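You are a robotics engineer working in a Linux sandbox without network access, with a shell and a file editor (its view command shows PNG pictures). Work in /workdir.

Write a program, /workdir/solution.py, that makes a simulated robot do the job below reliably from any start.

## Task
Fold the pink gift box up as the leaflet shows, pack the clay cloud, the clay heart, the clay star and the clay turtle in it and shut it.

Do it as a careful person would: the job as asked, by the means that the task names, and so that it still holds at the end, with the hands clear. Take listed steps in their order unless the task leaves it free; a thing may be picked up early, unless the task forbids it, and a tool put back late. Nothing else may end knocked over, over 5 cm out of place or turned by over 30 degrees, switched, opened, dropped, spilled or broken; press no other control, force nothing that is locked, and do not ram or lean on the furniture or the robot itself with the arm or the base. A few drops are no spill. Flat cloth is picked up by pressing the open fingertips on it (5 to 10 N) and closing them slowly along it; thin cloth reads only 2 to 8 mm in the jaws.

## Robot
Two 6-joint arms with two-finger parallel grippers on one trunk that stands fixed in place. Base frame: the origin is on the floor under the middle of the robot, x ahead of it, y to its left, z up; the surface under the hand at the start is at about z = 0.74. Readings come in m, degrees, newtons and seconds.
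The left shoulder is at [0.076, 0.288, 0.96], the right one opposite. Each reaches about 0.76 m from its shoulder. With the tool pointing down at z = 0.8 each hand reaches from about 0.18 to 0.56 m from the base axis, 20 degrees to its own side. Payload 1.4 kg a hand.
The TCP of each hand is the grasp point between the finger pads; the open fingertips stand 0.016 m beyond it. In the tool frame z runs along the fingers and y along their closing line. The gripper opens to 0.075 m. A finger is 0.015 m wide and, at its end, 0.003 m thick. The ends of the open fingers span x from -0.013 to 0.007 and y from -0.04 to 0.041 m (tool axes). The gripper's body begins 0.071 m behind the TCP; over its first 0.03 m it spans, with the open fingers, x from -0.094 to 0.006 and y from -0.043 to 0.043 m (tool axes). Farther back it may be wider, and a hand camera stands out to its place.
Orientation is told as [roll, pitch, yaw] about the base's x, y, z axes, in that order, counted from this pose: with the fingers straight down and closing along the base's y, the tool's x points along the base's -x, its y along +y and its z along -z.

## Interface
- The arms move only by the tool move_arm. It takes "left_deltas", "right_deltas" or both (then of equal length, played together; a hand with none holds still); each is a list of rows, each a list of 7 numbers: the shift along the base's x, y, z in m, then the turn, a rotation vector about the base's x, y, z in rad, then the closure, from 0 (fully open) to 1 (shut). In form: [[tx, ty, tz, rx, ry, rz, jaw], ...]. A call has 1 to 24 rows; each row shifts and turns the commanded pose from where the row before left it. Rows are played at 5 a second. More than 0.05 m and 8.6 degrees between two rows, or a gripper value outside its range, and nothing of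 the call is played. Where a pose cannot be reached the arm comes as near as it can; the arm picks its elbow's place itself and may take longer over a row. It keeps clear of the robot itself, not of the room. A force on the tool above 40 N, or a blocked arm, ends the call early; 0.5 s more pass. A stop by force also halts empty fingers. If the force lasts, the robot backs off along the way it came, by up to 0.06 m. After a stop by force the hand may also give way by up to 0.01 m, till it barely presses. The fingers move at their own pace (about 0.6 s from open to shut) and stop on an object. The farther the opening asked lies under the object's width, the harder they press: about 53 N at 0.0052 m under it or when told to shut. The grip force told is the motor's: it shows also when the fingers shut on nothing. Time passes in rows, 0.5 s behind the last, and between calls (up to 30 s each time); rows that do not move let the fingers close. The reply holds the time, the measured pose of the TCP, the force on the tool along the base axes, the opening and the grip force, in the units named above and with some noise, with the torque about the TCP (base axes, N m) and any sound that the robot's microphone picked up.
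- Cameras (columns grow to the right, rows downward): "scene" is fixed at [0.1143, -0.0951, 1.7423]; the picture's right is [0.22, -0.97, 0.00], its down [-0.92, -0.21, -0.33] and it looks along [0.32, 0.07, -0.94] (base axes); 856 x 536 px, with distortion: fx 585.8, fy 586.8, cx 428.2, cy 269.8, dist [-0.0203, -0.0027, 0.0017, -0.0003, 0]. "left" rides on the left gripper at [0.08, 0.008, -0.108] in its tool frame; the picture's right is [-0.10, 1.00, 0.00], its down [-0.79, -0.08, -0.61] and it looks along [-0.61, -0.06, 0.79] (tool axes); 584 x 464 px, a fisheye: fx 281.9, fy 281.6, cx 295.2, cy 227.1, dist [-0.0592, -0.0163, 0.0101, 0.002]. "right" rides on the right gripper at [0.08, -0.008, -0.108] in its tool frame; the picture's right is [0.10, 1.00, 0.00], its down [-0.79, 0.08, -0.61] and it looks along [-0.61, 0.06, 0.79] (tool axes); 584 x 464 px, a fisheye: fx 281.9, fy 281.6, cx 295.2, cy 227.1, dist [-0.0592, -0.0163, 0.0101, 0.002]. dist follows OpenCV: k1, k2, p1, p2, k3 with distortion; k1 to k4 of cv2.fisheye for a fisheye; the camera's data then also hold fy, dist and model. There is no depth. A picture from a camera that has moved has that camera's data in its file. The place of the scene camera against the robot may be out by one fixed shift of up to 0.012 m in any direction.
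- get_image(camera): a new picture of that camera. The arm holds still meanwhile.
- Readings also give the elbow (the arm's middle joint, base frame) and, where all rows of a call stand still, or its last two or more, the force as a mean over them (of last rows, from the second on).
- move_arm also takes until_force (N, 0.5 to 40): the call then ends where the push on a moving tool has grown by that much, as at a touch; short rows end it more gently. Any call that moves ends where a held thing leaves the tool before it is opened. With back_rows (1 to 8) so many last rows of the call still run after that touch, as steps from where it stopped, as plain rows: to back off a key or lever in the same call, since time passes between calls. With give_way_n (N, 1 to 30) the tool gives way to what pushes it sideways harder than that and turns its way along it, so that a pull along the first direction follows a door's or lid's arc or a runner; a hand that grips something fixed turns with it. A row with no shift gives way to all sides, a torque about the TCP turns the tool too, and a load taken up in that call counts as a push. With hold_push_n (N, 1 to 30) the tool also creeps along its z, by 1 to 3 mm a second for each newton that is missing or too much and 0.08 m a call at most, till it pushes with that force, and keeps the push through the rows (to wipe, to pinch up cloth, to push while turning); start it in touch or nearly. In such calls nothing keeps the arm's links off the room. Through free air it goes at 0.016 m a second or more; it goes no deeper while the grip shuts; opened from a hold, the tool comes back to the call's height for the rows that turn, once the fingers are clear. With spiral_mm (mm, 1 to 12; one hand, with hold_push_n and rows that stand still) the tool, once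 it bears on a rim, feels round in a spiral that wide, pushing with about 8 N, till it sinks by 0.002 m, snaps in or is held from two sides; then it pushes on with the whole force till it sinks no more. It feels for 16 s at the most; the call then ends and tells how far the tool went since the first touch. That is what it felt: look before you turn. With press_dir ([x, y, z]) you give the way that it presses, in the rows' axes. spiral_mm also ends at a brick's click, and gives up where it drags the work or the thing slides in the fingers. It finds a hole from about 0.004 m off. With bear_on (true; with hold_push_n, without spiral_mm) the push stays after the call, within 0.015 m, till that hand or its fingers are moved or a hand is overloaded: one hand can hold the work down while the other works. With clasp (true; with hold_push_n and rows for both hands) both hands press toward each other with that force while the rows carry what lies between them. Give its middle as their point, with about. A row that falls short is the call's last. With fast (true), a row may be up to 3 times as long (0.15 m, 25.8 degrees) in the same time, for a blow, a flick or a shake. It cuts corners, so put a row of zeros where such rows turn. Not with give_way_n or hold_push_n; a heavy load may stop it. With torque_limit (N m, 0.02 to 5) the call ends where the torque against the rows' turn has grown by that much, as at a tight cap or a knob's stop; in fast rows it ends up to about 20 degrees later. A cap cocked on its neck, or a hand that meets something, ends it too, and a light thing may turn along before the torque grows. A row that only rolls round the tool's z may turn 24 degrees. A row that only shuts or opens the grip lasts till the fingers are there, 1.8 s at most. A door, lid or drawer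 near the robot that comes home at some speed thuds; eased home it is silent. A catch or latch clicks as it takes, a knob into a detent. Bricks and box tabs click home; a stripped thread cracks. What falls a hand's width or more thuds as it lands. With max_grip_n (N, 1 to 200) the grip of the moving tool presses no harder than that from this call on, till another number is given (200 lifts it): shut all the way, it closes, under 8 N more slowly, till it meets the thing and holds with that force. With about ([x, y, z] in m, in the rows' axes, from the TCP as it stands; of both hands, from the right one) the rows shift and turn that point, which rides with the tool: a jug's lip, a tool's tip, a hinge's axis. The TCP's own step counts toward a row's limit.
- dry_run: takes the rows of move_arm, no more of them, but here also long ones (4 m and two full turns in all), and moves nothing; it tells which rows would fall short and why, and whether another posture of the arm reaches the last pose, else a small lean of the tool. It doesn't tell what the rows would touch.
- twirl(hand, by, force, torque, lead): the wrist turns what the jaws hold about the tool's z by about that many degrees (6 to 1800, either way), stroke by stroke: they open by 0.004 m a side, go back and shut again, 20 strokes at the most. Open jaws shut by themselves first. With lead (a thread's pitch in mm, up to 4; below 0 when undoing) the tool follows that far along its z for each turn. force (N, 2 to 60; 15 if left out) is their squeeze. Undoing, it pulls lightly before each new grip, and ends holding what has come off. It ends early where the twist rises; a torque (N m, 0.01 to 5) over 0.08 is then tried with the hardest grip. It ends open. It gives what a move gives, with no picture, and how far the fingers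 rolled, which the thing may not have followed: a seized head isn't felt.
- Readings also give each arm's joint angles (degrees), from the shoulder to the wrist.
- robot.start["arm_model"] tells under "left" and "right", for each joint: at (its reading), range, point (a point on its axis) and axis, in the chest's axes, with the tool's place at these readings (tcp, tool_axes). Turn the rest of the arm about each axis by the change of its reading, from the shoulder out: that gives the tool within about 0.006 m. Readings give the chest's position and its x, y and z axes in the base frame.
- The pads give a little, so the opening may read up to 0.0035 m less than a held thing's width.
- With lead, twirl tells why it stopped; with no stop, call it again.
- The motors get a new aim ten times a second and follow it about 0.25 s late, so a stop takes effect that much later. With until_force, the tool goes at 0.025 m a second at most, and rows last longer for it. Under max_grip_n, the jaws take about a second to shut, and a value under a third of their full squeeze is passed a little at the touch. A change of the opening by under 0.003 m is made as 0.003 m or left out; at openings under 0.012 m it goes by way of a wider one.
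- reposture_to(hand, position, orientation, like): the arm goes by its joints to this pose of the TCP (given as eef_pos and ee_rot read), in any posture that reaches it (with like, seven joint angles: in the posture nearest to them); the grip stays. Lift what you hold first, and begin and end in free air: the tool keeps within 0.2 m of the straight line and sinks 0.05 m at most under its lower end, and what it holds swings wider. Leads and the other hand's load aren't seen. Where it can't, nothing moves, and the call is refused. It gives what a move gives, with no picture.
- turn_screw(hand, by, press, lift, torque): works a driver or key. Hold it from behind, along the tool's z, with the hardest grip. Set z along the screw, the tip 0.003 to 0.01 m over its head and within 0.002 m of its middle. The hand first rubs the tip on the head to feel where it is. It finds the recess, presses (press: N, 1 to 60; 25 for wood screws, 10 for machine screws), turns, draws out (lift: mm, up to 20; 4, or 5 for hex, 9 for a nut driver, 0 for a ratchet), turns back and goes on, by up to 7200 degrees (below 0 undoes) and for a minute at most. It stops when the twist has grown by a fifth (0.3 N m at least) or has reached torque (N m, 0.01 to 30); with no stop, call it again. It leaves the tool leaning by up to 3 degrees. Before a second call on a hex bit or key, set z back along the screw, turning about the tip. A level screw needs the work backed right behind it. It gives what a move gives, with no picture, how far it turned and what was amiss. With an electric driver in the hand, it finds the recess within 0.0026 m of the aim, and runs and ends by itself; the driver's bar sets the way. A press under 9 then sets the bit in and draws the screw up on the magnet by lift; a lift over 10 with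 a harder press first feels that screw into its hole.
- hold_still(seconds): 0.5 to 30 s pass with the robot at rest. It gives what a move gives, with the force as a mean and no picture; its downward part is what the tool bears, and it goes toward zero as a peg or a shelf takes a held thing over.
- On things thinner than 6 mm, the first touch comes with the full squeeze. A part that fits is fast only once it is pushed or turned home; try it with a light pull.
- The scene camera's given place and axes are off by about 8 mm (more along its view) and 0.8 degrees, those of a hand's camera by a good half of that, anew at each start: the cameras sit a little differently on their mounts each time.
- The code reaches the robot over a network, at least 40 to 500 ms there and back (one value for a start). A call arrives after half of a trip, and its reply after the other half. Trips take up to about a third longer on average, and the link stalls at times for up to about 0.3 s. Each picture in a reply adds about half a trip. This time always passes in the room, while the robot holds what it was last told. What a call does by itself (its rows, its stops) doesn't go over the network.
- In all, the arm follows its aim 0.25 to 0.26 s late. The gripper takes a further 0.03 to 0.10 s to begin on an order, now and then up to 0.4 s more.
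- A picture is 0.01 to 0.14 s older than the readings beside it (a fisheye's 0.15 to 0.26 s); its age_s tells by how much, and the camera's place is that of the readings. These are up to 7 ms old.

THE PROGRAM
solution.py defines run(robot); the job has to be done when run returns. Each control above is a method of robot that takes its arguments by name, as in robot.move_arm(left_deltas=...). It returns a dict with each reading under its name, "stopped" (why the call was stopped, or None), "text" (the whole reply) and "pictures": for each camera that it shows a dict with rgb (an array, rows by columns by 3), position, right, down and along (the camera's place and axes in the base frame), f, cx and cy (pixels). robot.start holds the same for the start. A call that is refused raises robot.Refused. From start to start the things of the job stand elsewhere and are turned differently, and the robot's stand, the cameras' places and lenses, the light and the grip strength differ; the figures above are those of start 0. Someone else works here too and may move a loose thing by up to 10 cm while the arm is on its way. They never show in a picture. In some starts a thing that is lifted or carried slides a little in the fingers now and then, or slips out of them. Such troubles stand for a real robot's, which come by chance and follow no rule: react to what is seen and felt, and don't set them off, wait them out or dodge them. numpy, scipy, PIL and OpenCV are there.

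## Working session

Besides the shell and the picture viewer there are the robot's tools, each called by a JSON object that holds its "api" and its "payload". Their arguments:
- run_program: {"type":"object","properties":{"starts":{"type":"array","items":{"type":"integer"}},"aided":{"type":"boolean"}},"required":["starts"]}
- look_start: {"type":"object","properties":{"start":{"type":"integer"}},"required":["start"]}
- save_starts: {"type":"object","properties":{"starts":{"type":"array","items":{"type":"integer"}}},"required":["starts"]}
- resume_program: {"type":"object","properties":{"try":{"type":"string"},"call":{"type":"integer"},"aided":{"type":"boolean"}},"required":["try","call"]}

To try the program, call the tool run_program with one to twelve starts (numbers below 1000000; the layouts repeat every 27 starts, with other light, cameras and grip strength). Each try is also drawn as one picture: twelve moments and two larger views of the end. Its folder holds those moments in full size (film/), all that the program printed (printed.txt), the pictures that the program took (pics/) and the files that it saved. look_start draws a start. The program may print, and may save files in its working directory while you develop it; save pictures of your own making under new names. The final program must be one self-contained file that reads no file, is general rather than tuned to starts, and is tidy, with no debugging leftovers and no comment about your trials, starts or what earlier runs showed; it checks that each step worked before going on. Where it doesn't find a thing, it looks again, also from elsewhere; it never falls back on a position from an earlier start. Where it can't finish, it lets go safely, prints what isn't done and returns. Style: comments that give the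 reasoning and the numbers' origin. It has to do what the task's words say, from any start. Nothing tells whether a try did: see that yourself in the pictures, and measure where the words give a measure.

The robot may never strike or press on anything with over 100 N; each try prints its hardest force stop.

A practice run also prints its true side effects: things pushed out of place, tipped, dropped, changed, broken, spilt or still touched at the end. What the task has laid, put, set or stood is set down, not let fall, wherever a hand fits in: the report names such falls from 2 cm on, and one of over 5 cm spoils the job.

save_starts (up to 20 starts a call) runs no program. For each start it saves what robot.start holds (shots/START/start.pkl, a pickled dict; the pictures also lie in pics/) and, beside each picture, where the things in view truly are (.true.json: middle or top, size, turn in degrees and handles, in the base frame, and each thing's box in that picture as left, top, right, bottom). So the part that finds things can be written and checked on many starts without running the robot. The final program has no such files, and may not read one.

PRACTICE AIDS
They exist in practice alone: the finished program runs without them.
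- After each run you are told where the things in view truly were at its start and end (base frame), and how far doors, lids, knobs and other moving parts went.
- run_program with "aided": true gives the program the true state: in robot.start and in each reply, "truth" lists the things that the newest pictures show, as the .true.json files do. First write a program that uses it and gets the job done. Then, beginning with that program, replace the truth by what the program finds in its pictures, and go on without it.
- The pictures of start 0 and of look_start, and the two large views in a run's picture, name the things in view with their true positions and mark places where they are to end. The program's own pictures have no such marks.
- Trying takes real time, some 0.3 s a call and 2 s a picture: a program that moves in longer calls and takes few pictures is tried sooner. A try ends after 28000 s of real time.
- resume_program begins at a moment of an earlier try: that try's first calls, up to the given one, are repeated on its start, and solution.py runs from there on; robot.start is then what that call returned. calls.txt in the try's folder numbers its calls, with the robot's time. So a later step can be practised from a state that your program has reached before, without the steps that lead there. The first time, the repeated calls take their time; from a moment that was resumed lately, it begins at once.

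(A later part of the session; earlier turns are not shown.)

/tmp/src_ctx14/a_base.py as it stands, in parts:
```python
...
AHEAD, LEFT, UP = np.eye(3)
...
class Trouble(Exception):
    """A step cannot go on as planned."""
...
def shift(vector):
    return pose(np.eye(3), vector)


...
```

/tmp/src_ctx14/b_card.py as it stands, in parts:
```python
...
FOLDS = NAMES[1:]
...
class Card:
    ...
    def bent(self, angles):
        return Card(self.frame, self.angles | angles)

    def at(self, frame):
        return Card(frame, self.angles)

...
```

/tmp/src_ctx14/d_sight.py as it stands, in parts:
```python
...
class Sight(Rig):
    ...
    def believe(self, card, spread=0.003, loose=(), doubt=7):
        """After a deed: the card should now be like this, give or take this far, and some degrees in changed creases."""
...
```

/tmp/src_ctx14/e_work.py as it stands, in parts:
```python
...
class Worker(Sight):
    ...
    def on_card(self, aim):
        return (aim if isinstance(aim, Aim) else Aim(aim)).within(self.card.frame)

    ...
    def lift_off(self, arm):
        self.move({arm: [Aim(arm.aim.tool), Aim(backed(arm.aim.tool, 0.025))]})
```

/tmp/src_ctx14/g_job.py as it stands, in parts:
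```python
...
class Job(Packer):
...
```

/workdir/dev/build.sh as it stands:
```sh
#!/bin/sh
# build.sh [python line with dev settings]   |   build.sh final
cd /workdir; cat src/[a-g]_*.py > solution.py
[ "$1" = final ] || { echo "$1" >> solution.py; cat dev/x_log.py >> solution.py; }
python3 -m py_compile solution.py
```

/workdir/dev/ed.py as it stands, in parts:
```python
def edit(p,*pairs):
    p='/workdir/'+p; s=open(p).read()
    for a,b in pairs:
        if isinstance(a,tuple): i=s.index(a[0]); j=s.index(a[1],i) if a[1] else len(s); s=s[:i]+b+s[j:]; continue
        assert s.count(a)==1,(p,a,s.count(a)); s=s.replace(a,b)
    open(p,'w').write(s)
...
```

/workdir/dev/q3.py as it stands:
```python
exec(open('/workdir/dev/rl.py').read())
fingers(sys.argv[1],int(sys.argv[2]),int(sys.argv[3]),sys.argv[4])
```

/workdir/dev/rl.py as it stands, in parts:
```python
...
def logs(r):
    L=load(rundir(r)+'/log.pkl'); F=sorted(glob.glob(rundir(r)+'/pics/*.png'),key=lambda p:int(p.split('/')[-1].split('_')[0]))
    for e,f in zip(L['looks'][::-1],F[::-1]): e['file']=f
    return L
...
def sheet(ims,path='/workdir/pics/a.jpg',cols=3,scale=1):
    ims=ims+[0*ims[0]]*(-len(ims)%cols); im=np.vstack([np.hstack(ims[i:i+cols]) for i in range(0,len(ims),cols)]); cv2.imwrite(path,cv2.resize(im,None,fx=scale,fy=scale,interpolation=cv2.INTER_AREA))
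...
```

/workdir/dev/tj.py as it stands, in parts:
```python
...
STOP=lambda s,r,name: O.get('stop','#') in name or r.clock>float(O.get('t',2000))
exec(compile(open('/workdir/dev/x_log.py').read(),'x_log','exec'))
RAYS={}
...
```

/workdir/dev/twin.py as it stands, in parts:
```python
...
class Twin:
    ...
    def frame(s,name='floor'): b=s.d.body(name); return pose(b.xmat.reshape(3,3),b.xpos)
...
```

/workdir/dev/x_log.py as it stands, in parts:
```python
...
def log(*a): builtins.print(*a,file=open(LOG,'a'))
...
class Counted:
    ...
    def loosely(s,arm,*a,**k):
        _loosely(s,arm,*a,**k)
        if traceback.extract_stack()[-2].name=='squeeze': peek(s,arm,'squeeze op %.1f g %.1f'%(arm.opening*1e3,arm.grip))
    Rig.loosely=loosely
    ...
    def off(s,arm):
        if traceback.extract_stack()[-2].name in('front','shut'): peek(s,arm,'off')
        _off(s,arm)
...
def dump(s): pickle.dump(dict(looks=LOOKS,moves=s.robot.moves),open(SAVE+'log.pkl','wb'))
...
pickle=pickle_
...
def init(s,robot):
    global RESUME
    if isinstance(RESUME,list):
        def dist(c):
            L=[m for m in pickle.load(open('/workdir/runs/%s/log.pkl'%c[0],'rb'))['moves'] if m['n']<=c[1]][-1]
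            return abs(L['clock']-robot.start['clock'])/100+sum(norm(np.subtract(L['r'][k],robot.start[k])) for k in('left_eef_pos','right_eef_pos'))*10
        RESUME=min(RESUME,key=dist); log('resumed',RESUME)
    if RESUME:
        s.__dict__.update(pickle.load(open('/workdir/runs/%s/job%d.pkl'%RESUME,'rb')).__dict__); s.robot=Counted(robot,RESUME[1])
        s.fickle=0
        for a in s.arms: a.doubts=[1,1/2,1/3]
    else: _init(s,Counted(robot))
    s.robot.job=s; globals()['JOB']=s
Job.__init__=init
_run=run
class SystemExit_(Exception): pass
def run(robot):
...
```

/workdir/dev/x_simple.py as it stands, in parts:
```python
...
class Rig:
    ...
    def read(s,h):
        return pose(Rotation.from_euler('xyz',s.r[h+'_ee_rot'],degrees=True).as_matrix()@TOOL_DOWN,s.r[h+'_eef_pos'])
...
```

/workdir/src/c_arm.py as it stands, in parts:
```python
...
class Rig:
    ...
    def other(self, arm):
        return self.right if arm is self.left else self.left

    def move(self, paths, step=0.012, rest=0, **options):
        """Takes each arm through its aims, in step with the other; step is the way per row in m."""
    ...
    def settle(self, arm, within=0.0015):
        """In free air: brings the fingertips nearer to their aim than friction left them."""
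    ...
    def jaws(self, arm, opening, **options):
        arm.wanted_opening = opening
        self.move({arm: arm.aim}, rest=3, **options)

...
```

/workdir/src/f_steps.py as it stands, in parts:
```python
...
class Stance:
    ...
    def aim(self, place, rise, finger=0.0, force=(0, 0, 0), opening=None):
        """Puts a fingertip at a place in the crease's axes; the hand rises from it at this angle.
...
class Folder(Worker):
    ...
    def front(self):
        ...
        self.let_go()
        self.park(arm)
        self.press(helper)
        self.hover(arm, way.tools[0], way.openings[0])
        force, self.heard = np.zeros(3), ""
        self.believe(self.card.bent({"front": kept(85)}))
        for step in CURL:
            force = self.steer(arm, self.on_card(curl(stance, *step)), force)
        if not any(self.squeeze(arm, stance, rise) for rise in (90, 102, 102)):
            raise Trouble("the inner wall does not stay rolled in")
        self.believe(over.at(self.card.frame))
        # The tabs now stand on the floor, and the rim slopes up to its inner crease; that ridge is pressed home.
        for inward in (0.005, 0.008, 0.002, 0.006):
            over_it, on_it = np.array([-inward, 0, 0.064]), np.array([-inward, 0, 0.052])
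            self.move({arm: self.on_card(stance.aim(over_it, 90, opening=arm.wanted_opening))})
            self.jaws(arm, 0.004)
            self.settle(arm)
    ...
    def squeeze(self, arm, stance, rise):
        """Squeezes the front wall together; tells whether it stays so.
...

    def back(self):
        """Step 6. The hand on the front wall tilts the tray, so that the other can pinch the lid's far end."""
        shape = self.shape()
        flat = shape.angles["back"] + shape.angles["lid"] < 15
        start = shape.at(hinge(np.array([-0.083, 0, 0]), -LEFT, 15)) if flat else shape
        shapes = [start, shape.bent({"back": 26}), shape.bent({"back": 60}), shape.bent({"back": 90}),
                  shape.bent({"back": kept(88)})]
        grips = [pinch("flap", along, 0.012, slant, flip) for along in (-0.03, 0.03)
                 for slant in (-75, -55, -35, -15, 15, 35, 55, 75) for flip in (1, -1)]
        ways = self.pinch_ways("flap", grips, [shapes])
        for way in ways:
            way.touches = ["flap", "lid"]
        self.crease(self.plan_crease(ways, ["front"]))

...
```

```bash
cd /workdir; ls runs | tail -32; cat runs/031*/log.txt | cut -c1-220 | tail -30; cat runs/030*/log.txt | cut -c1-220 | tail -24; cat dev/rl.py
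```

```text
036_start19
037_start0
037_start1
037_start23
037_start9
038_start0
038_start11
038_start14
038_start22
038_start26
038_start5
039_start0
039_start11
039_start14
039_start19
039_start26
039_start5
040_start5
041_start5
042_start5
043_start5
044_start5
045_start5
046_start5
047_start5
048_start5
049_start5
050_start5
051_start5
052_start5
053_start5
054_start5
left_gripper_force: 44.5
left_joint angles: [0.1, -0.7, 0.0, 98.1, 61.8, 70.8, 0.8]
left_elbow: [0.077, 0.2999, 1.2239]
right_eef_pos: [0.3758, -0.0029, 0.802]
right_ee_rot: [-1.0, 1.8, -2.8]
right_contact_force: [-0.6, 0.1, 30.0]
right_mean force: [-0.7, -0.51, 29.54]
right_torque: [0.02, -0.04, -0.04]
right_opening: 0.0
right_gripper_force: 40.1
right_joint angles: [39.2, 53.8, 0.0, 67.4, 60.9, 89.5, 41.9]
right_elbow: [0.2412, -0.1529, 1.1158]
right joints allow a turn about the tool's z of: [70.0, -160.0]
chest position: [-0.0004, 0.0, 0.96]
chest axes: [[1.0, 0.0, 0.0004], [0.0, 1.0, 0.0], [-0.0004, 0.0, 1.0]]
Traceback (most recent call last):
  File "solution.py", line 635, in g
    try: f(L)
         ~^^^
  File "solution.py", line 759, in run
    unhold(L,R); L.to(R,tool([0,0,.1],0,0),opening=.075); L.pic('right'); L.to(R,tool([-.06,0,.1],90,10)); L.pic('right'); L.mark('front')
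                 ~~~~^^^^^^^^^^^^^^^^^^^^^^^^^^^^^^^^^^^
  File "solution.py", line 611, in to
    s.travel(arm,T,s.room(arm))
    ~~~~~~~~^^^^^^^^^^^^^^^^^^^
  File "solution.py", line 516, in travel
    raise Trouble(f"the {arm.name} hand cannot reach that far")
<run_path>.Trouble: the right hand cannot reach that far

  pic fail 387 {'box': ([0.455, 0.0, 0.742], -2.0, 0)}
unload 349 r tip [-73.8 -22.9  32. ] off [4.2 1.3 3.1] [-0.6 -2.3  0.7] F [-3.5, -1.5, -0.3] op 14.4 spare 53 {'card': -3}
27.6
  pic  350 {'box': ([0.458, 0.002, 0.743], -2.0, 1), 'rim': 79.5, 'inner': 88.2, 'back': 0.7}
hard 351 r tip [-74.7 -22.   32.5] off [4.3 1.3 3.6] [-0.5 -2.3  0.7] F [-2.8, 0.0, 1.7] op 13.2 spare 53 {'card': -3}
58.0
  pic  352 {'box': ([0.458, 0.002, 0.743], -2.0, 1), 'rim': 75.0, 'right front ear': 90.2, 'inner': 95.2, 'front': 89.5}
up 353 r tip [-77.1 -23.6  34.7] off [ 1.9 -0.4  5.8] [-0.2 -1.1  0.3] F [-1.5, -0.4, -2.9] op 9.4 spare 53 {'card': -3}
58.1
  pic  354 {'box': ([0.456, 0.0, 0.744], -2.0, 1), 'rim': 69.9, 'inner': 108.1}
open 355 r tip [-79.  -23.9  28.9] off [-3.4 -2.8 -0.1] [-0.8  0.2  0.3] F [-2.7, -2.2, 1.7] op 20.4 spare 53 {'card': 4}
0.1
  pic  356 {'box': ([0.456, 0.0, 0.742], -2.0, 0), 'back': -0.1}
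deep 357 r tip [-77.7 -22.8   9.6] off [-3.1 -1.6 -1.4] [-0.8  0.2  0.3] F [0.1, 0.2, 0.7] op 20.4 spare 56 {'card': 4}
0.0
  pic  358 {'box': ([0.456, 0.0, 0.742], -2.0, 0)}
deep shut 359 r tip [-78.4 -21.7   9.6] off [-1.3 -0.6 -1.3] [-0.5 -0.1  0.4] F [2.5, 2.3, 1.7] op 8.4 spare 56 {'card': -5}
57.9
  pic  360 {'box': ([0.456, 0.0, 0.742], -2.0, 0), 'inner': 107.6, 'rim': 72.7}
MARK squeezed 360
open 361 r tip [-78.9 -21.6   9.6] off [-1.8 -0.4 -1.3] [-0.6 -0.   0.3] F [2.6, 1.5, -0.7] op 30.5 spare 56 {'card': 5}
0.0
  pic  362 {'box': ([0.455, 0.0, 0.741], -2.0, 0), 'inner': 106.3}
  pic  366 {'box': ([0.455, 0.0, 0.741], -2.0, 0)}
MARK front 366
# helpers for real-run logs
import pickle,sys,time,types,glob
for f in sorted(glob.glob('/workdir/src/[a-g]_*.py')): exec(compile(open(f).read(),f,'exec'))
np.set_printoptions(suppress=True,linewidth=200,precision=2)
class Loader(pickle.Unpickler):
    def persistent_load(s,n): return globals()[n]
def load(p): return Loader(open(p,'rb')).load()
def rundir(r): return r if r.startswith('/') else '/workdir/runs/'+r
def logs(r):
    L=load(rundir(r)+'/log.pkl'); F=sorted(glob.glob(rundir(r)+'/pics/*.png'),key=lambda p:int(p.split('/')[-1].split('_')[0]))
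    for e,f in zip(L['looks'][::-1],F[::-1]): e['file']=f
    return L
def start(r): return pickle.load(open('/workdir/shots/%d/start.pkl'%(int(r.split('start' if 'start' in r else 'tw')[1])%27),'rb'))
def job(r,n=None):
    ns=sorted(int(p.split('job')[-1][:-4]) for p in glob.glob(rundir(r)+'/job*.pkl')); n=max(k for k in ns if n is None or k<=n)
    return load(rundir(r)+'/job%d.pkl'%n)
def pic(S,r,e):
    for a in S.arms: a.joints,a.goal,a.offsets,mount,a.opening,a.wanted_opening=e['arms'][a.name]
    p=dict(e['pic'])
    if 'rgb' not in p: p['rgb']=cv2.imread(e['file'])[...,::-1].copy()
    P=Picture(p,{'left':S.left,'right':S.right}.get(e['cam']),np.vstack([a.balls() for a in S.arms if a.name!=e['cam']])); P.entry=e; return P
def draw(S,p,state=None,tag=''):
    state=S.state if state is None else state
    im=p.rgb[...,::-1].copy(); e=Edges(S.card_of(state),S.camera(p,state)[0],p)
    if len(e.panels):
        m=e.find(np.full(len(e.panels),2.5))
        for c,f,x in zip(e.centres,e.free,m): cv2.circle(im,tuple((c*16).astype(int)),18,((0,200,0) if f else (255,128,0)) if abs(x)<2.5 else (0,0,255),-1,cv2.LINE_AA,4)
    im=cv2.resize(im,(584,464)); cv2.putText(im,'%d %s'%(p.entry['n'],tag),(4,18),0,.6,(0,255,255),2); return im
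def sheet(ims,path='/workdir/pics/a.jpg',cols=3,scale=1):
    ims=ims+[0*ims[0]]*(-len(ims)%cols); im=np.vstack([np.hstack(ims[i:i+cols]) for i in range(0,len(ims),cols)]); cv2.imwrite(path,cv2.resize(im,None,fx=scale,fy=scale,interpolation=cv2.INTER_AREA))
def show(r,ns,scale=.8,cols=3):
    L=logs(r); ims=[]
    for e in L['looks']:
        if e['n'] in ns:
            S=job(r,max(e['n'],60)) if not r.startswith('/') else Job(types.SimpleNamespace(start=start(r))); p=pic(S,r,e)
            for a in S.arms: a.mount=e['arms'][a.name][3]
            ims.append(draw(S,p,e.get('post',S.state)))
    sheet(ims,scale=scale,cols=cols)
def moves(r,a,b,hand):
    for m in logs(r)['moves']:
        if a<=m['n']<=b:
            R=m['r']; T,F,pt,op,off=m['aim'][hand]; q=np.radians(R[hand+'_joint angles'] if hand+'_joint angles' in R else R[hand+'_joints'])[Chain.REAL]
            ch=Chain(start(r)['arm_model'][hand],np.array(start(r)['chest position'])); tool=pose(Rotation.from_euler('xyz',R[hand+'_ee_rot'],degrees=True).as_matrix()@TOOL_DOWN,R[hand+'_eef_pos']); tool=ch.forward(ch.solve(tool)[0]+off)[0]
            print(m['n'],'/'.join(m['by'][-2:]),'tip',((apply(tool,TIP)-[0,0,TABLE])*1e3).round(),'off',((apply(tool,TIP)-apply(T,TIP))*1e3).round(),'z',tool[:3,2],'q',np.degrees(q).round(),'F',F.round(),R[hand+'_contact_force'],'op %.1f'%(R[hand+'_opening']*1e3),'g',R[hand+'_gripper_force'])
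def fingers(r,a,b,hand,truth=True):
    """both fingertips in the box's true axes (mm)"""
    L=logs(r); ch=Chain(start(r)['arm_model'][hand],np.array(start(r)['chest position']))
    for m in L['moves']:
        if a<=m['n']<=b:
            R=m['r']; T,F,pt,op,off=m['aim'][hand]; tool=pose(Rotation.from_euler('xyz',R[hand+'_ee_rot'],degrees=True).as_matrix()@TOOL_DOWN,R[hand+'_eef_pos']); tool=ch.forward(ch.solve(tool)[0]+off)[0]
            e=([e for e in L['looks'] if 'place' in e['truth']][:1]+[e for e in L['looks'] if e['n']<=m['n'] and 'place' in e['truth']])[-1]; B=inverse(place_at(*e['truth']['place']) if truth else m['card'][0]); o=R[hand+'_opening']
            f=lambda t,o: sorted([tuple((apply(B@t,TIP+[0,s*o/2,0])*1e3).round().astype(int).tolist()) for s in (1,-1)])
            print(m['n'],m['by'][-1],*f(tool,o),'aim',*f(T,op),'F',(B[:3,:3]@F).round(1),(-B[:3,:3]@R[hand+'_contact_force']).round(1),'op %.1f'%(o*1e3),'g',R[hand+'_gripper_force'])
```

```bash
cd /workdir; cat runs/031*/log.txt | cut -c1-200 | grep -v -E "^(left_|right_|chest|clock)" | head -40; ls runs/054_start5/pics | tail -22
```

```text
press 4 374 r tip [-76.1  -1.1  57.8] off [-0.1 -1.1  2.8] [ 0.1 -0.4  0.1] F [-0.3, -0.3, 6.1] op 0.0 spare 28 {'card': 3}
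  pic  375 {'box': ([0.455, 0.0, 0.742], -2.0, 0), 'rim': 78.3, 'inner': 100.7}
   !! 376 {'heard': 'click, click'}
press 8 376 r tip [-75.6  -1.4  56.6] off [ 0.4 -1.4  1.6] [-0.  -0.4  0.1] F [-1.7, -0.2, 10.7] op 0.0 spare 28 {'card': 2}
  pic  377 {'box': ([0.455, 0.0, 0.742], -2.0, 0), 'rim': 80.6, 'inner': 98.5}
press 14 378 r tip [-75.9  -1.7  55.7] off [ 0.1 -1.7  0.7] [-0.1 -0.4  0.1] F [-3.0, -1.4, 15.3] op 0.0 spare 28 {'card': 1}
  pic  379 {'box': ([0.455, 0.0, 0.742], -2.0, 0)}
press 22 380 r tip [-75.6  -2.3  53.7] off [ 0.4 -2.3 -1.3] [-0.3 -0.3 -0. ] F [0.6, 0.1, 22.9] op 0.0 spare 28 {'card': -1}
  pic  381 {'box': ([0.455, 0.0, 0.742], -2.0, 0), 'rim': 88.4, 'inner': 90.8}
press 30 382 r tip [-78.2  -4.7  47.8] off [-2.2 -4.7 -7.2] [-1.1  0.4  0. ] F [-0.6, 0.1, 30.0] op 0.0 spare 28 {'card': -2}
  pic  383 {'box': ([0.455, 0.0, 0.742], -2.0, 0), 'rim': 89.2, 'inner': 90.0}
right joints allow a turn about the tool's z of: [70.0, -160.0]
Traceback (most recent call last):
  File "solution.py", line 635, in g
    try: f(L)
         ~^^^
  File "solution.py", line 759, in run
    unhold(L,R); L.to(R,tool([0,0,.1],0,0),opening=.075); L.pic('right'); L.to(R,tool([-.06,0,.1],90,10)); L.pic('right'); L.mark('front')
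                 ~~~~^^^^^^^^^^^^^^^^^^^^^^^^^^^^^^^^^^^
  File "solution.py", line 611, in to
    s.travel(arm,T,s.room(arm))
    ~~~~~~~~^^^^^^^^^^^^^^^^^^^
  File "solution.py", line 516, in travel
    raise Trouble(f"the {arm.name} hand cannot reach that far")
<run_path>.Trouble: the right hand cannot reach that far

  pic fail 387 {'box': ([0.455, 0.0, 0.742], -2.0, 0)}
496_left.json
496_left.png
499_left.json
499_left.png
501_left.json
501_left.png
503_left.json
503_left.png
510_left.json
510_left.png
518_left.json
518_left.png
526_left.json
526_left.png
534_left.json
534_left.png
543_scene.json
543_scene.png
546_left.json
546_left.png
550_right.json
550_right.png
```

```bash
cd /workdir; cat > /tmp/v1.py <<'E'
exec(open('/workdir/dev/rl.py').read())
ims=[]
for r,ns in (('054_start5',[439,443,445,487]),('053_start5',[445,451])):
    for e in logs(r)['looks']:
        if e['n'] in ns:
            im=cv2.imread(e['file']); cv2.putText(im,'%s %d'%(r[:3],e['n']),(4,18),0,.6,(0,255,255),2); ims.append(im)
sheet(ims,cols=3)
E
python /tmp/v1.py
```

```text
(no output)
```

View /workdir/pics/a.jpg

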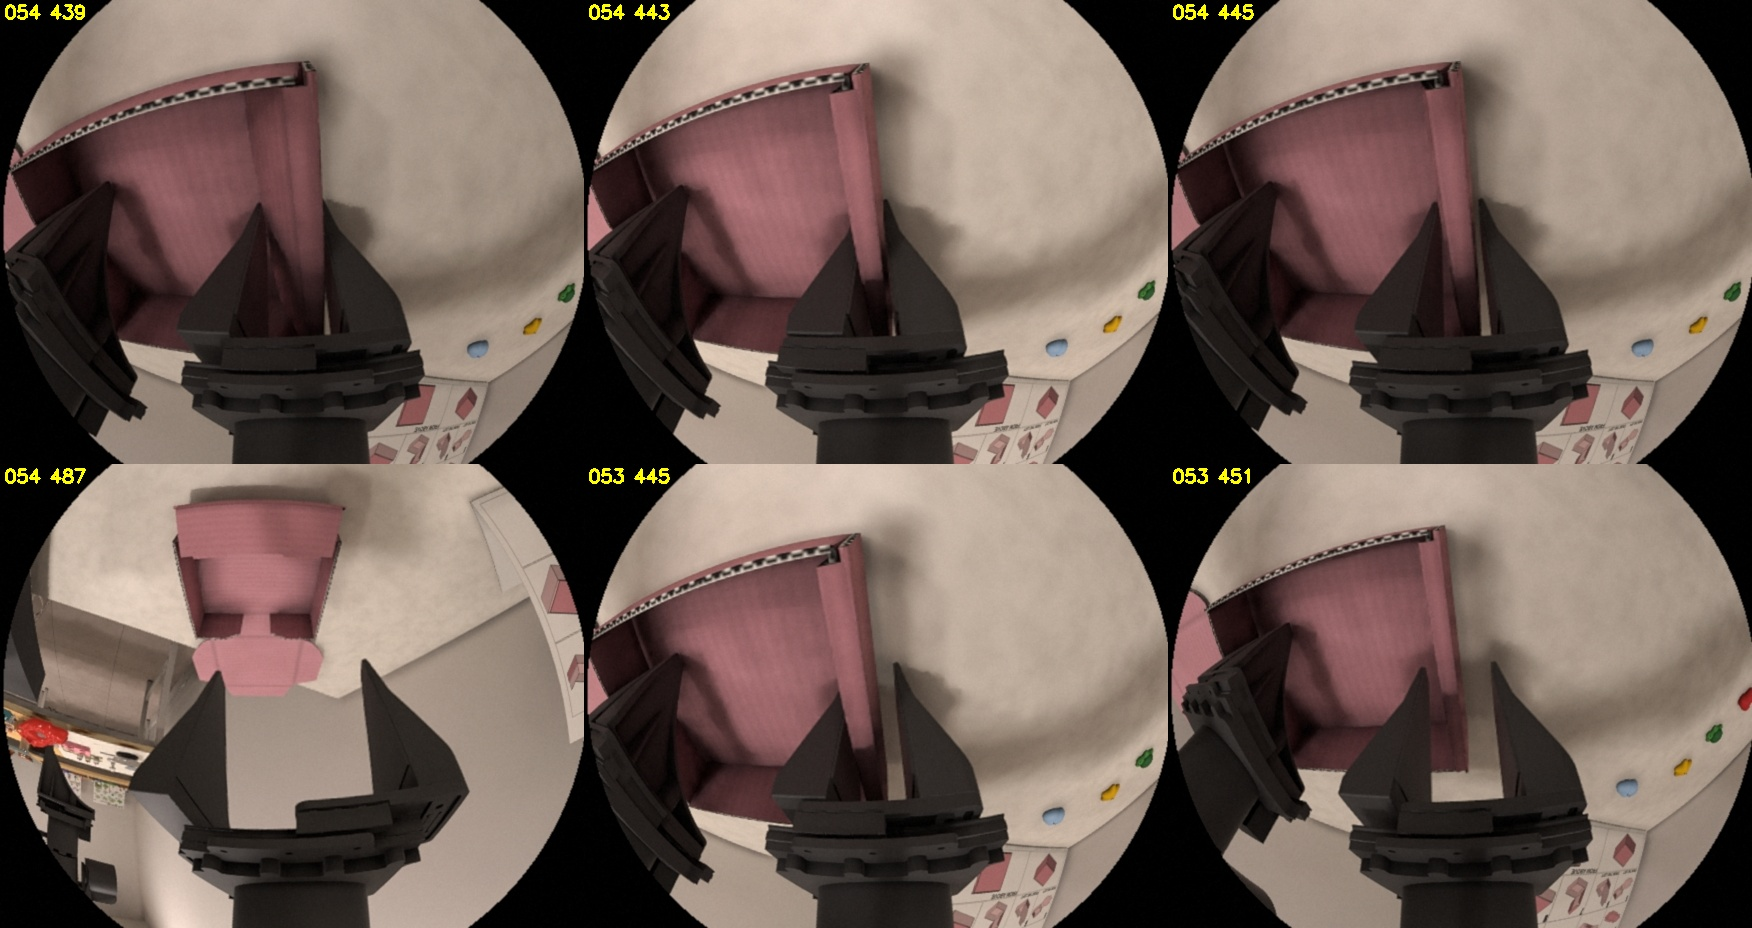

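```bash
cd /workdir; cp -r src /tmp/src_ctx15; cat > /tmp/e.py <<'E'
exec(open('/workdir/dev/ed.py').read())
edit(F,(('        if not any(self.squeeze(arm, stance, rise)','    def back(self):'),'''        self.lock(arm, stance)

    def lock(self, arm, stance):
        def wall(height, down=0, opening=0):
            return self.on_card(stance.aim(np.array([-0.0035, 0, height]), 90, 0, -down * UP, opening))

        foot = np.array([-0.026, 0, 0.003])
        self.loosely(arm, [self.on_card(stance.aim(foot, 90, 1, -down * UP, 0.029)) for down in (9, 0)], step=0.005)
        arm.wanted_opening = 0
        self.loosely(arm, arm.aim, rest=4, max_grip_n=35)
        self.loosely(arm, wall(0.003), step=0.005, rest=2)
        felt = (arm.tool - arm.aim.tool)[:3, 3] @ self.card.frame[:3, 0]
        self.believe(self.card.at(self.card.frame @ shift(felt * AHEAD)))
        self.loosely(arm, wall(0.003), rest=4, max_grip_n=8)
        self.loosely(arm, [wall(0.003, -8), wall(0.016, -8), wall(0.016)], step=0.005, rest=1)
        self.loosely(arm, wall(0.016), rest=4, max_grip_n=22)
        self.loosely(arm, [wall(0.016, 24), wall(0.003, 24)], step=0.005, rest=1)
        self.loosely(arm, wall(0.003, 8), rest=4, max_grip_n=8)
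        self.loosely(arm, wall(0.004, 0, 0.02), rest=3)
        self.believe(self.card.bent({"front": 88, "rim": 90, "inner": 90}))
        # The tabs now stand on the floor, and the rim slopes up to its inner crease; that ridge is pressed home.
        for inward in (0.005, 0.008):
            over_it, on_it = np.array([-inward, 0, 0.068]), np.array([-inward, 0, 0.052])
            self.move({arm: self.on_card(stance.aim(over_it, 90, opening=arm.wanted_opening))})
            self.jaws(arm, 0.004)
            self.settle(arm)
            self.move({arm: [self.on_card(stance.aim(on_it, 90, 0, -push * UP)) for push in (0, 8, 15, 22)]},
                      step=0.005, rest=2)
            self.lift_off(arm)
            if "click" in self.heard:
                break
        else:
            raise Trouble("the tabs have not clicked")
        self.locked = True
        self.lift_off(self.other(arm))
        self.believe(self.card.bent({name: 89 for name in FOLDS if name.endswith(("side", "front ear"))} | {"front": 90}))

'''))
E
cat dev/ed.py; python /tmp/e.py; sed -n '/def front/,/def back/p' src/f_steps.py | tail -45 | head -14; python - <<'E'
p='/workdir/dev/x_log.py'; s=open(p).read()
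s=s.replace("name=='squeeze': peek","name=='lock': peek").replace("name in('front','shut'): peek","name in('lock','shut'): peek")
s=s.replace("_run=run\n","""_lock=Folder.lock
def lock(s,arm,stance):
    r=s.robot; s.mid=(arm,stance); log('MID',r.n); s.robot=None
    if not SAVE: pickle.dump(s,open('job%d.pkl'%r.n,'wb'))
    s.robot=r; s.mid=None; _lock(s,arm,stance)
Folder.lock=lock
_next2=Job.next_step
def next2(s):
    if getattr(s,'mid',None): m=s.mid; return 'rolling the front over',lambda: s.lock(*m),['front','rim','inner']
    return _next2(s)
Job.next_step=next2
_run=run
""")
s=s.replace("        for a in s.arms: a.doubts=[1,1/2,1/3]","        for a in s.arms if not getattr(s,'mid',None) else (): a.doubts=[1,1/2,1/3]")
open(p,'w').write(s)
E
dev/build.sh "GUARD=True; PEEK=True; STEERPEEK=True; RESUME=[('052_start5',378)]; STOP=lambda s,r,name: len(TROUBLES)>=1 or 'back' in name"; echo built
```

```text
def edit(p,*pairs):
    p='/workdir/'+p; s=open(p).read()
    for a,b in pairs:
        if isinstance(a,tuple): i=s.index(a[0]); j=s.index(a[1],i) if a[1] else len(s); s=s[:i]+b+s[j:]; continue
        assert s.count(a)==1,(p,a,s.count(a)); s=s.replace(a,b)
    open(p,'w').write(s)
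A,B,C,D,E,F,G=['src/%s.py'%n for n in ('a_base','b_card','c_arm','d_sight','e_work','f_steps','g_job')]
        self.park(arm)
        self.press(helper)
        self.hover(arm, way.tools[0], way.openings[0])
        force, self.heard = np.zeros(3), ""
        self.believe(self.card.bent({"front": kept(85)}))
        for step in CURL:
            force = self.steer(arm, self.on_card(curl(stance, *step)), force)
        self.lock(arm, stance)

    def lock(self, arm, stance):
        def wall(height, down=0, opening=0):
            return self.on_card(stance.aim(np.array([-0.0035, 0, height]), 90, 0, -down * UP, opening))

        foot = np.array([-0.026, 0, 0.003])
built
```

{"api": "resume_program", "payload": {"try": "052_start5", "call": 378, "aided": true}}

```text
start 5: the program ran to its end; ended at 834 s after 86 calls; force stops 0; side effects: none; picture: runs/055_start5/film.png
truly, at the start (base frame, m): pink gift box middle [0.371, 0.045, 0.741], turned -103.0 degrees; clay cloud middle [0.484, 0.327, 0.749], turned 79.0 degrees; pink gift box inside top [0.373, 0.045, 0.743], turned -103.0 degrees; clay heart middle [0.391, 0.229, 0.749], turned -161.0 degrees; clay star middle [0.471, -0.209, 0.749], turned 44.0 degrees; clay turtle middle [0.549, -0.179, 0.749], turned 47.0 degrees; pink gift box right side middle [0.347, -0.054, 0.741], turned to -0.0 degrees (shut 90.0, open 0.0); pink gift box left side middle [0.394, 0.144, 0.741], turned to -0.0 degrees (shut 90.0, open 0.0); pink gift box left front ear middle [0.29, 0.169, 0.741], turned to -0.0 degrees (shut 90.0, open 0.0); pink gift box right front ear middle [0.243, -0.029, 0.741], turned to -0.0 degrees (shut 90.0, open 0.0); pink gift box right back ear middle [0.451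, -0.079, 0.741], turned to 0.0 degrees (shut 90.0, open 0.0); pink gift box front wall middle [0.267, 0.07, 0.741], turned to -0.0 degrees (shut 90.0, open 0.0); pink gift box wall top middle [0.238, 0.076, 0.741], turned to -0.0 degrees (shut 90.0, open 0.0); pink gift box left back ear middle [0.498, 0.12, 0.741], turned to 0.0 degrees (shut 90.0, open 0.0); pink gift box inner wall middle [0.211, 0.083, 0.741], turned to 0.0 degrees (shut 90.0, open 0.0); pink gift box back wall middle [0.475, 0.02, 0.741], turned to -0.0 degrees (shut 90.0, open 0.0)
truly, at the end (base frame, m): pink gift box middle [0.454, -0.046, 0.741], turned -146.0 degrees; clay cloud middle [0.484, 0.327, 0.749], turned 79.0 degrees; pink gift box inside top [0.455, -0.047, 0.743], turned -146.0 degrees; clay heart middle [0.26, 0.414, 0.749], turned -84.0 degrees; clay star middle [0.417, 0.413, 0.749], turned -78.0 degrees; clay turtle middle [0.342, 0.403, 0.749], turned 30.0 degrees; pink gift box right back ear middle [0.457, -0.138, 0.768], turned to 89.5 degrees (shut 90.0, open 0.0); pink gift box wall top middle [0.41, 0.019, 0.793], turned to 80.5 degrees (shut 90.0, open 0.0); pink gift box inner wall middle [0.413, 0.016, 0.768], turned to 98.6 degrees (shut 90.0, open 0.0); pink gift box right side middle [0.39, -0.089, 0.767], turned to 88.7 degrees (shut 90.0, open 0.0); pink gift box front wall middle [0.409, 0.022, 0.767], turned to 89.5 degrees (shut 90.0, open 0.0); pink gift box back wall middle [0.513, -0.135, 0.743], turned to 3.7 degrees (shut 90.0, open 0.0); pink gift box right front ear middle [0.371, -0.007, 0.768], turned to 89.6 degrees (shut 90.0, open 0.0); pink gift box left back ear middle [0.537, -0.085, 0.767], turned to 89.5 degrees (shut 90.0, open 0.0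); pink gift box left side middle [0.517, -0.004, 0.767], turned to 90.5 degrees (shut 90.0, open 0.0); pink gift box lid middle [0.57, -0.22, 0.748], turned to -1.4 degrees (shut 90.0, open 0.0)
truly, parts that move: pink gift box right side turns from 90 (shut) to 0 (open) degrees: -0 at the start, -0 to 91.6 on the way, 88.7 at the end; pink gift box left side turns from 90 (shut) to 0 (open) degrees: -0 at the start, -0 to 91.3 on the way, 90.5 at the end; pink gift box left front ear turns from 90 (shut) to 0 (open) degrees: -0 at the start, -0 to 97.9 on the way, 89.6 at the end; pink gift box right front ear turns from 90 (shut) to 0 (open) degrees: -0 at the start, -0 to 99.5 on the way, 89.6 at the end; pink gift box right back ear turns from 90 (shut) to 0 (open) degrees: 0 at the start, 0 to 89.6 on the way, 89.5 at the end; pink gift box front wall turns from 90 (shut) to 0 (open) degrees: -0 at the start, -0 to 91.4 on the way, 89.5 at the end; pink gift box wall top turns from 90 (shut) to 0 (open) degrees: -0 at the start, -0.1 to 97.6 on the way, 80.5 at the end; pink gift box left back ear turns from 90 (shut) to 0 (open) degrees: 0 at the start, 0 to 89.5 on the way, 89.5 at the end
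DEV STOP before raising the back
```

```bash
cd /workdir; cat runs/055_start5/log.txt | tail -n +17 | sed 's/back=4 //; s/lbe=90 //; s/rbe=90 //'
```

```text
   peek 429 steer [2 2 0] tilt 0 front=84 inner=12 lfe=89 ls=88 rfe=89 rs=88 rim=87
   peek 433 steer [2 2 0] tilt 0 front=86 inner=20 lfe=92 ls=91 rfe=94 rs=92 rim=93
   peek 437 steer [2 2 0] tilt 0 front=88 inner=45 lfe=90 ls=91 rfe=90 rs=91 rim=98
MID 437
   peek 439 squeeze op 27.8 g 2.3 [2 2 0] tilt 0 front=89 inner=61 lfe=90 ls=91 rfe=90 rs=91 rim=97
   peek 441 squeeze op 8.6 g 22.2 [2 2 0] tilt 0 front=90 inner=110 lfe=90 ls=91 rfe=90 rs=88 rim=70
   peek 443 squeeze op 8.6 g 31.6 [2 2 0] tilt 0 front=90 inner=111 lfe=90 ls=91 rfe=90 rs=88 rim=69
   peek 445 squeeze op 9.1 g 11.0 [ 4 -1  0] tilt 0 front=90 inner=110 lfe=90 ls=91 rfe=90 rs=88 rim=70
   peek 447 squeeze op 9.1 g 9.5 [ 4 -1  0] tilt 0 front=90 inner=110 lfe=90 ls=91 rfe=90 rs=88 rim=70
   peek 449 squeeze op 9.0 g 19.6 [ 4 -1  0] tilt 0 front=90 inner=110 lfe=90 ls=91 rfe=90 rs=88 rim=70
   peek 451 squeeze op 9.0 g 20.2 [ 4 -1  0] tilt 0 front=90 inner=104 lfe=90 ls=91 rfe=90 rs=89 rim=76
   peek 453 squeeze op 9.1 g 11.9 [ 4 -1  0] tilt 0 front=90 inner=103 lfe=90 ls=91 rfe=90 rs=89 rim=78
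   peek 455 squeeze op 19.0 g 0.1 [ 4 -1  0] tilt 0 front=90 inner=101 lfe=90 ls=91 rfe=90 rs=89 rim=78
   !! 460 {'heard': 'click, click'}
   peek 461 off [ 4 -1  0] tilt 0 front=90 inner=99 lfe=90 ls=90 rfe=90 rs=89 rim=80
   peek 463 off [ 4 -1  0] tilt 0 front=90 inner=99 lfe=90 ls=90 rfe=90 rs=89 rim=80
  state [  0.458  -0.047 -55.757] front=90 rim=90 inner=90 ls=89 lfe=89 rs=89 rfe=89 rbe=91
STEP 464 t=834 raising the back
DEV STOP before raising the back
```

```bash
cd /workdir; python dev/q3.py 055_start5 438 462 left
```

```text
438 loosely (-80, 1, 4) (-52, 1, 5) aim (-85, 2, 4) (-56, 2, 4) F [0. 0. 0.] [4.2 0.4 2.5] op 27.8 g 2.3
440 loosely (-78, 2, 5) (-70, 2, 5) aim (-70, 2, 4) (-70, 2, 4) F [0. 0. 0.] [ 4.1  2.1 -0.4] op 8.6 g 22.2
442 loosely (-79, 4, 4) (-71, 4, 5) aim (-78, 2, 4) (-78, 2, 4) F [0. 0. 0.] [-6.5 -1.  -1.1] op 8.6 g 31.6
444 loosely (-80, 3, 4) (-70, 3, 4) aim (-75, 2, 4) (-75, 2, 4) F [0. 0. 0.] [3.8 1.  0.3] op 9.1 g 11.0
446 loosely (-80, 3, 6) (-71, 3, 6) aim (-75, 2, 17) (-75, 2, 17) F [0. 0. 0.] [-2.1 -0.8  4.9] op 9.1 g 9.5
448 loosely (-81, 3, 5) (-72, 3, 5) aim (-75, 2, 17) (-75, 2, 17) F [0. 0. 0.] [-2.2 -1.1  4.9] op 9.0 g 19.6
450 loosely (-84, 3, 0) (-75, 3, 0) aim (-75, 2, 4) (-75, 2, 4) F [  0.   0. -24.] [ -0.7   0.1 -23.8] op 9.0 g 20.2
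452 loosely (-80, 4, 3) (-71, 4, 3) aim (-75, 2, 4) (-75, 2, 4) F [ 0.  0. -8.] [-2.1 -0.  -5.9] op 9.1 g 11.9
454 loosely (-87, 2, 3) (-68, 2, 3) aim (-85, 2, 5) (-65, 2, 5) F [0. 0. 0.] [-1.6 -0.   0.3] op 19.0 g 0.1
456 lock (-85, 2, 66) (-66, 2, 66) aim (-84, 2, 69) (-64, 2, 69) F [0. 0. 0.] [0.7 1.  2.9] op 19.0 g 0.0
457 jaws (-78, 2, 67) (-73, 2, 67) aim (-76, 2, 69) (-72, 2, 69) F [0. 0. 0.] [-1.5 -0.3  1. ] op 5.0 g 0.0
458 settle (-77, 1, 68) (-72, 1, 68) aim (-76, 2, 69) (-72, 2, 69) F [0. 0. 0.] [0.5 0.6 0.4] op 5.0 g 0.1
459 settle (-77, 2, 69) (-72, 2, 69) aim (-76, 2, 69) (-72, 2, 69) F [0. 0. 0.] [-0.3  0.9  1.9] op 5.0 g 0.0
460 lock (-76, 3, 51) (-71, 3, 51) aim (-76, 2, 53) (-72, 2, 53) F [  0.   0. -22.] [ -1.8  -0.9 -22.4] op 4.8 g 0.1
462 lift_off (-74, 2, 79) (-69, 2, 79) aim (-76, 2, 78) (-72, 2, 78) F [0. 0. 0.] [1.5 0.3 1.1] op 5.0 g 0.1
```

```bash
cd /workdir; cat > /tmp/e.py <<'E'
exec(open('/workdir/dev/ed.py').read())
edit(F,(('    def lock(self, arm, stance):','    def back(self):'),'''    def lock(self, arm, stance):
        """Squeezes the rolled wall together and presses its tabs into their slots."""
        def wall(inward, height, down=0, opening=0):
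            return self.on_card(stance.aim(np.array([-inward, 0, height]), 90, 0, -down * UP, opening))

        # The tabs have to ride over the floor, and friction locks them unless the finger is at the inner wall's foot.
        self.loosely(arm, [self.on_card(stance.aim(np.array([-0.026, 0, 0.005]), 90, 1, -down * UP, 0.029))
                           for down in (9, 0)], step=0.005)
        arm.wanted_opening = 0
        self.loosely(arm, arm.aim, rest=5, max_grip_n=35)
        self.loosely(arm, wall(0.0035, 0.005), step=0.005, rest=2)
        # The soft arm has gone to where the wall really is.
        felt = (arm.tool - arm.aim.tool)[:3, 3] @ self.card.frame[:3, 0]
        self.believe(self.card.at(self.card.frame @ shift(felt * AHEAD)))
        # Sliding down, the pads draw the inner wall far enough into the slots for it to stay when they open.
        self.loosely(arm, wall(0.0035, 0.005), rest=3, max_grip_n=22)
        self.loosely(arm, wall(0.0035, 0.002, 24), step=0.005, rest=2)
        self.loosely(arm, wall(0.0035, 0.003, 8), rest=3, max_grip_n=8)
        self.loosely(arm, wall(0.0035, 0.004, 0, 0.02), rest=3)
        self.believe(self.card.bent({"front": 90, "rim": 85, "inner": 95}))
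        # The rim still slopes up to its inner crease; that ridge is pressed home.
        for number, inward in enumerate((0.0055, 0.008, 0.003)):
            self.move({arm: wall(inward, 0.068, opening=arm.wanted_opening)})
            self.jaws(arm, 0)
            self.settle(arm)
            self.move({arm: [wall(inward, 0.052, down) for down in (0, 8, 16, 24)]}, step=0.005, rest=2)
            self.lift_off(arm)
            if number and "click" in self.heard:
                break
        else:
            raise Trouble("the tabs have not clicked")
        self.locked = True
        self.lift_off(self.other(arm))
        self.believe(self.card.bent({name: 89 for name in FOLDS if name.endswith(("side", "front ear"))}))

'''))
E
python /tmp/e.py; dev/build.sh "GUARD=True; PEEK=True; STEERPEEK=True; RESUME=[('055_start5',437)]; STOP=lambda s,r,name: len(TROUBLES)>=1"
```

```text
(no output)
```

{"api": "resume_program", "payload": {"try": "055_start5", "call": 437, "aided": true}}

```text
start 5: the program ran to its end; ended at 881 s after 53 calls; force stops 0; side effects: none; picture: runs/056_start5/film.png
truly, at the start (base frame, m): pink gift box middle [0.371, 0.045, 0.741], turned -103.0 degrees; clay cloud middle [0.484, 0.327, 0.749], turned 79.0 degrees; pink gift box inside top [0.373, 0.045, 0.743], turned -103.0 degrees; clay heart middle [0.391, 0.229, 0.749], turned -161.0 degrees; clay star middle [0.471, -0.209, 0.749], turned 44.0 degrees; clay turtle middle [0.549, -0.179, 0.749], turned 47.0 degrees; pink gift box right side middle [0.347, -0.054, 0.741], turned to -0.0 degrees (shut 90.0, open 0.0); pink gift box left side middle [0.394, 0.144, 0.741], turned to -0.0 degrees (shut 90.0, open 0.0); pink gift box left front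 ear middle [0.29, 0.169, 0.741], turned to -0.0 degrees (shut 90.0, open 0.0); pink gift box right front ear middle [0.243, -0.029, 0.741], turned to -0.0 degrees (shut 90.0, open 0.0); pink gift box right back ear middle [0.451, -0.079, 0.741], turned to 0.0 degrees (shut 90.0, open 0.0); pink gift box front wall middle [0.267, 0.07, 0.741], turned to -0.0 degrees (shut 90.0, open 0.0); pink gift box wall top middle [0.238, 0.076, 0.741], turned to -0.0 degrees (shut 90.0, open 0.0); pink gift box left back ear middle [0.498, 0.12, 0.741], turned to 0.0 degrees (shut 90.0, open 0.0); pink gift box inner wall middle [0.211, 0.083, 0.741], turned to 0.0 degrees (shut 90.0, open 0.0); pink gift box back wall middle [0.475, 0.02, 0.741], turned to -0.0 degrees (shut 90.0, open 0.0)
truly, at the end (base frame, m): pink gift box middle [0.454, -0.046, 0.741], turned -146.0 degrees; clay cloud middle [0.484, 0.327, 0.749], turned 79.0 degrees; pink gift box inside top [0.455, -0.048, 0.743], turned -146.0 degrees; clay heart middle [0.26, 0.414, 0.749], turned -84.0 degrees; clay star middle [0.417, 0.413, 0.749], turned -78.0 degrees; clay turtle middle [0.342, 0.403, 0.749], turned 30.0 degrees; pink gift box right lid wing middle [0.495, -0.274, 0.748], turned to 1.2 degrees (shut 90.0, open 0.0); pink gift box right side middle [0.39, -0.089, 0.767], turned to 88.3 degrees (shut 90.0, open 0.0); pink gift box right back ear middle [0.458, -0.14, 0.768], turned to 86.0 degrees (shut 90.0, open 0.0); pink gift box wall top middle [0.411, 0.019, 0.794], turned to 69.8 degrees (shut 90.0, open 0.0); pink gift box back wall middle [0.513, -0.136, 0.743], turned to 3.7 degrees (shut 90.0, open 0.0); pink gift box front wall middle [0.409, 0.022, 0.767], turned to 89.7 degrees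 (shut 90.0, open 0.0); pink gift box inner wall middle [0.413, 0.016, 0.77], turned to 107.7 degrees (shut 90.0, open 0.0); pink gift box lid middle [0.57, -0.221, 0.748], turned to -1.4 degrees (shut 90.0, open 0.0); pink gift box left back ear middle [0.537, -0.085, 0.767], turned to 89.5 degrees (shut 90.0, open 0.0); pink gift box lid flap middle [0.623, -0.302, 0.752], turned to -0.1 degrees (shut 90.0, open 0.0)
truly, parts that move: pink gift box right side turns from 90 (shut) to 0 (open) degrees: -0 at the start, -0 to 91.6 on the way, 88.3 at the end; pink gift box left side turns from 90 (shut) to 0 (open) degrees: -0 at the start, -0 to 91.3 on the way, 90.4 at the end; pink gift box left front ear turns from 90 (shut) to 0 (open) degrees: -0 at the start, -0 to 97.9 on the way, 89.6 at the end; pink gift box right front ear turns from 90 (shut) to 0 (open) degrees: -0 at the start, -0 to 99.5 on the way, 89.6 at the end; pink gift box right back ear turns from 90 (shut) to 0 (open) degrees: 0 at the start, 0 to 89.6 on the way, 86 at the end; pink gift box front wall turns from 90 (shut) to 0 (open) degrees: -0 at the start, -0 to 91.4 on the way, 89.7 at the end; pink gift box wall top turns from 90 (shut) to 0 (open) degrees: -0 at the start, -0.1 to 97.6 on the way, 69.8 at the end; pink gift box left back ear turns from 90 (shut) to 0 (open) degrees: 0 at the start, 0 to 89.5 on the way, 89.5 at the end
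Trouble in rolling the front over: the tabs have not clicked
DEV STOP before rolling the front over
```

```bash
cd /workdir; cat runs/056_start5/log.txt
```

```text
resumed ('055_start5', 437)
MID 437
   peek 439 squeeze op 27.8 g 1.8 [2 2 0] tilt 0 back=4 front=89 inner=61 lbe=90 lfe=90 ls=91 rbe=90 rfe=90 rs=91 rim=97
   peek 441 squeeze op 8.6 g 33.3 [2 2 0] tilt 0 back=4 front=90 inner=110 lbe=90 lfe=90 ls=91 rbe=90 rfe=90 rs=88 rim=70
   peek 443 squeeze op 8.6 g 32.8 [2 2 0] tilt 0 back=4 front=90 inner=111 lbe=90 lfe=90 ls=91 rbe=90 rfe=90 rs=88 rim=70
   peek 445 squeeze op 8.6 g 33.0 [ 4 -1  0] tilt 0 back=4 front=90 inner=110 lbe=90 lfe=90 ls=91 rbe=90 rfe=90 rs=88 rim=70
   peek 447 squeeze op 8.6 g 33.0 [ 4 -1  0] tilt 0 back=4 front=90 inner=110 lbe=90 lfe=90 ls=91 rbe=90 rfe=90 rs=88 rim=70
   peek 449 squeeze op 8.6 g 32.9 [ 4 -1  0] tilt 0 back=4 front=90 inner=110 lbe=90 lfe=90 ls=91 rbe=90 rfe=90 rs=88 rim=70
   peek 451 squeeze op 20.3 g 0.1 [ 4 -1  0] tilt 0 back=4 front=90 inner=109 lbe=90 lfe=90 ls=91 rbe=90 rfe=90 rs=88 rim=70
   peek 457 off [ 4 -1  0] tilt 0 back=4 front=90 inner=108 lbe=90 lfe=90 ls=91 rbe=90 rfe=90 rs=88 rim=70
   peek 465 off [ 4 -1  0] tilt 0 back=4 front=90 inner=108 lbe=90 lfe=90 ls=90 rbe=90 rfe=90 rs=88 rim=70
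   peek 473 off [ 4 -1  0] tilt 0 back=4 front=90 inner=108 lbe=90 lfe=90 ls=90 rbe=90 rfe=90 rs=88 rim=70
Trouble in rolling the front over: the tabs have not clicked
   at 474 [('<lambda>', 2313), ('lock', 2309), ('lock', 1788)]
   look 482 s ok 43/3 x19 [ 9 -9  0] rbe=86+5 rim=70+17 rfe=90-7 front=90-9 lfe=90-10 inner=108-13
   GUARD
   refit 36/23
   look 485 l ok 165/3 [ 3 -2  0] 
   look 489 r ok 220/4 [4 0 0] 
  state [  0.458  -0.046 -56.2  ] front=90 rim=70 inner=108 back=4 ls=90 lfe=90 lbe=89 rs=88 rfe=90 rbe=86
STEP 490 t=881 rolling the front over
DEV STOP before rolling the front over
```

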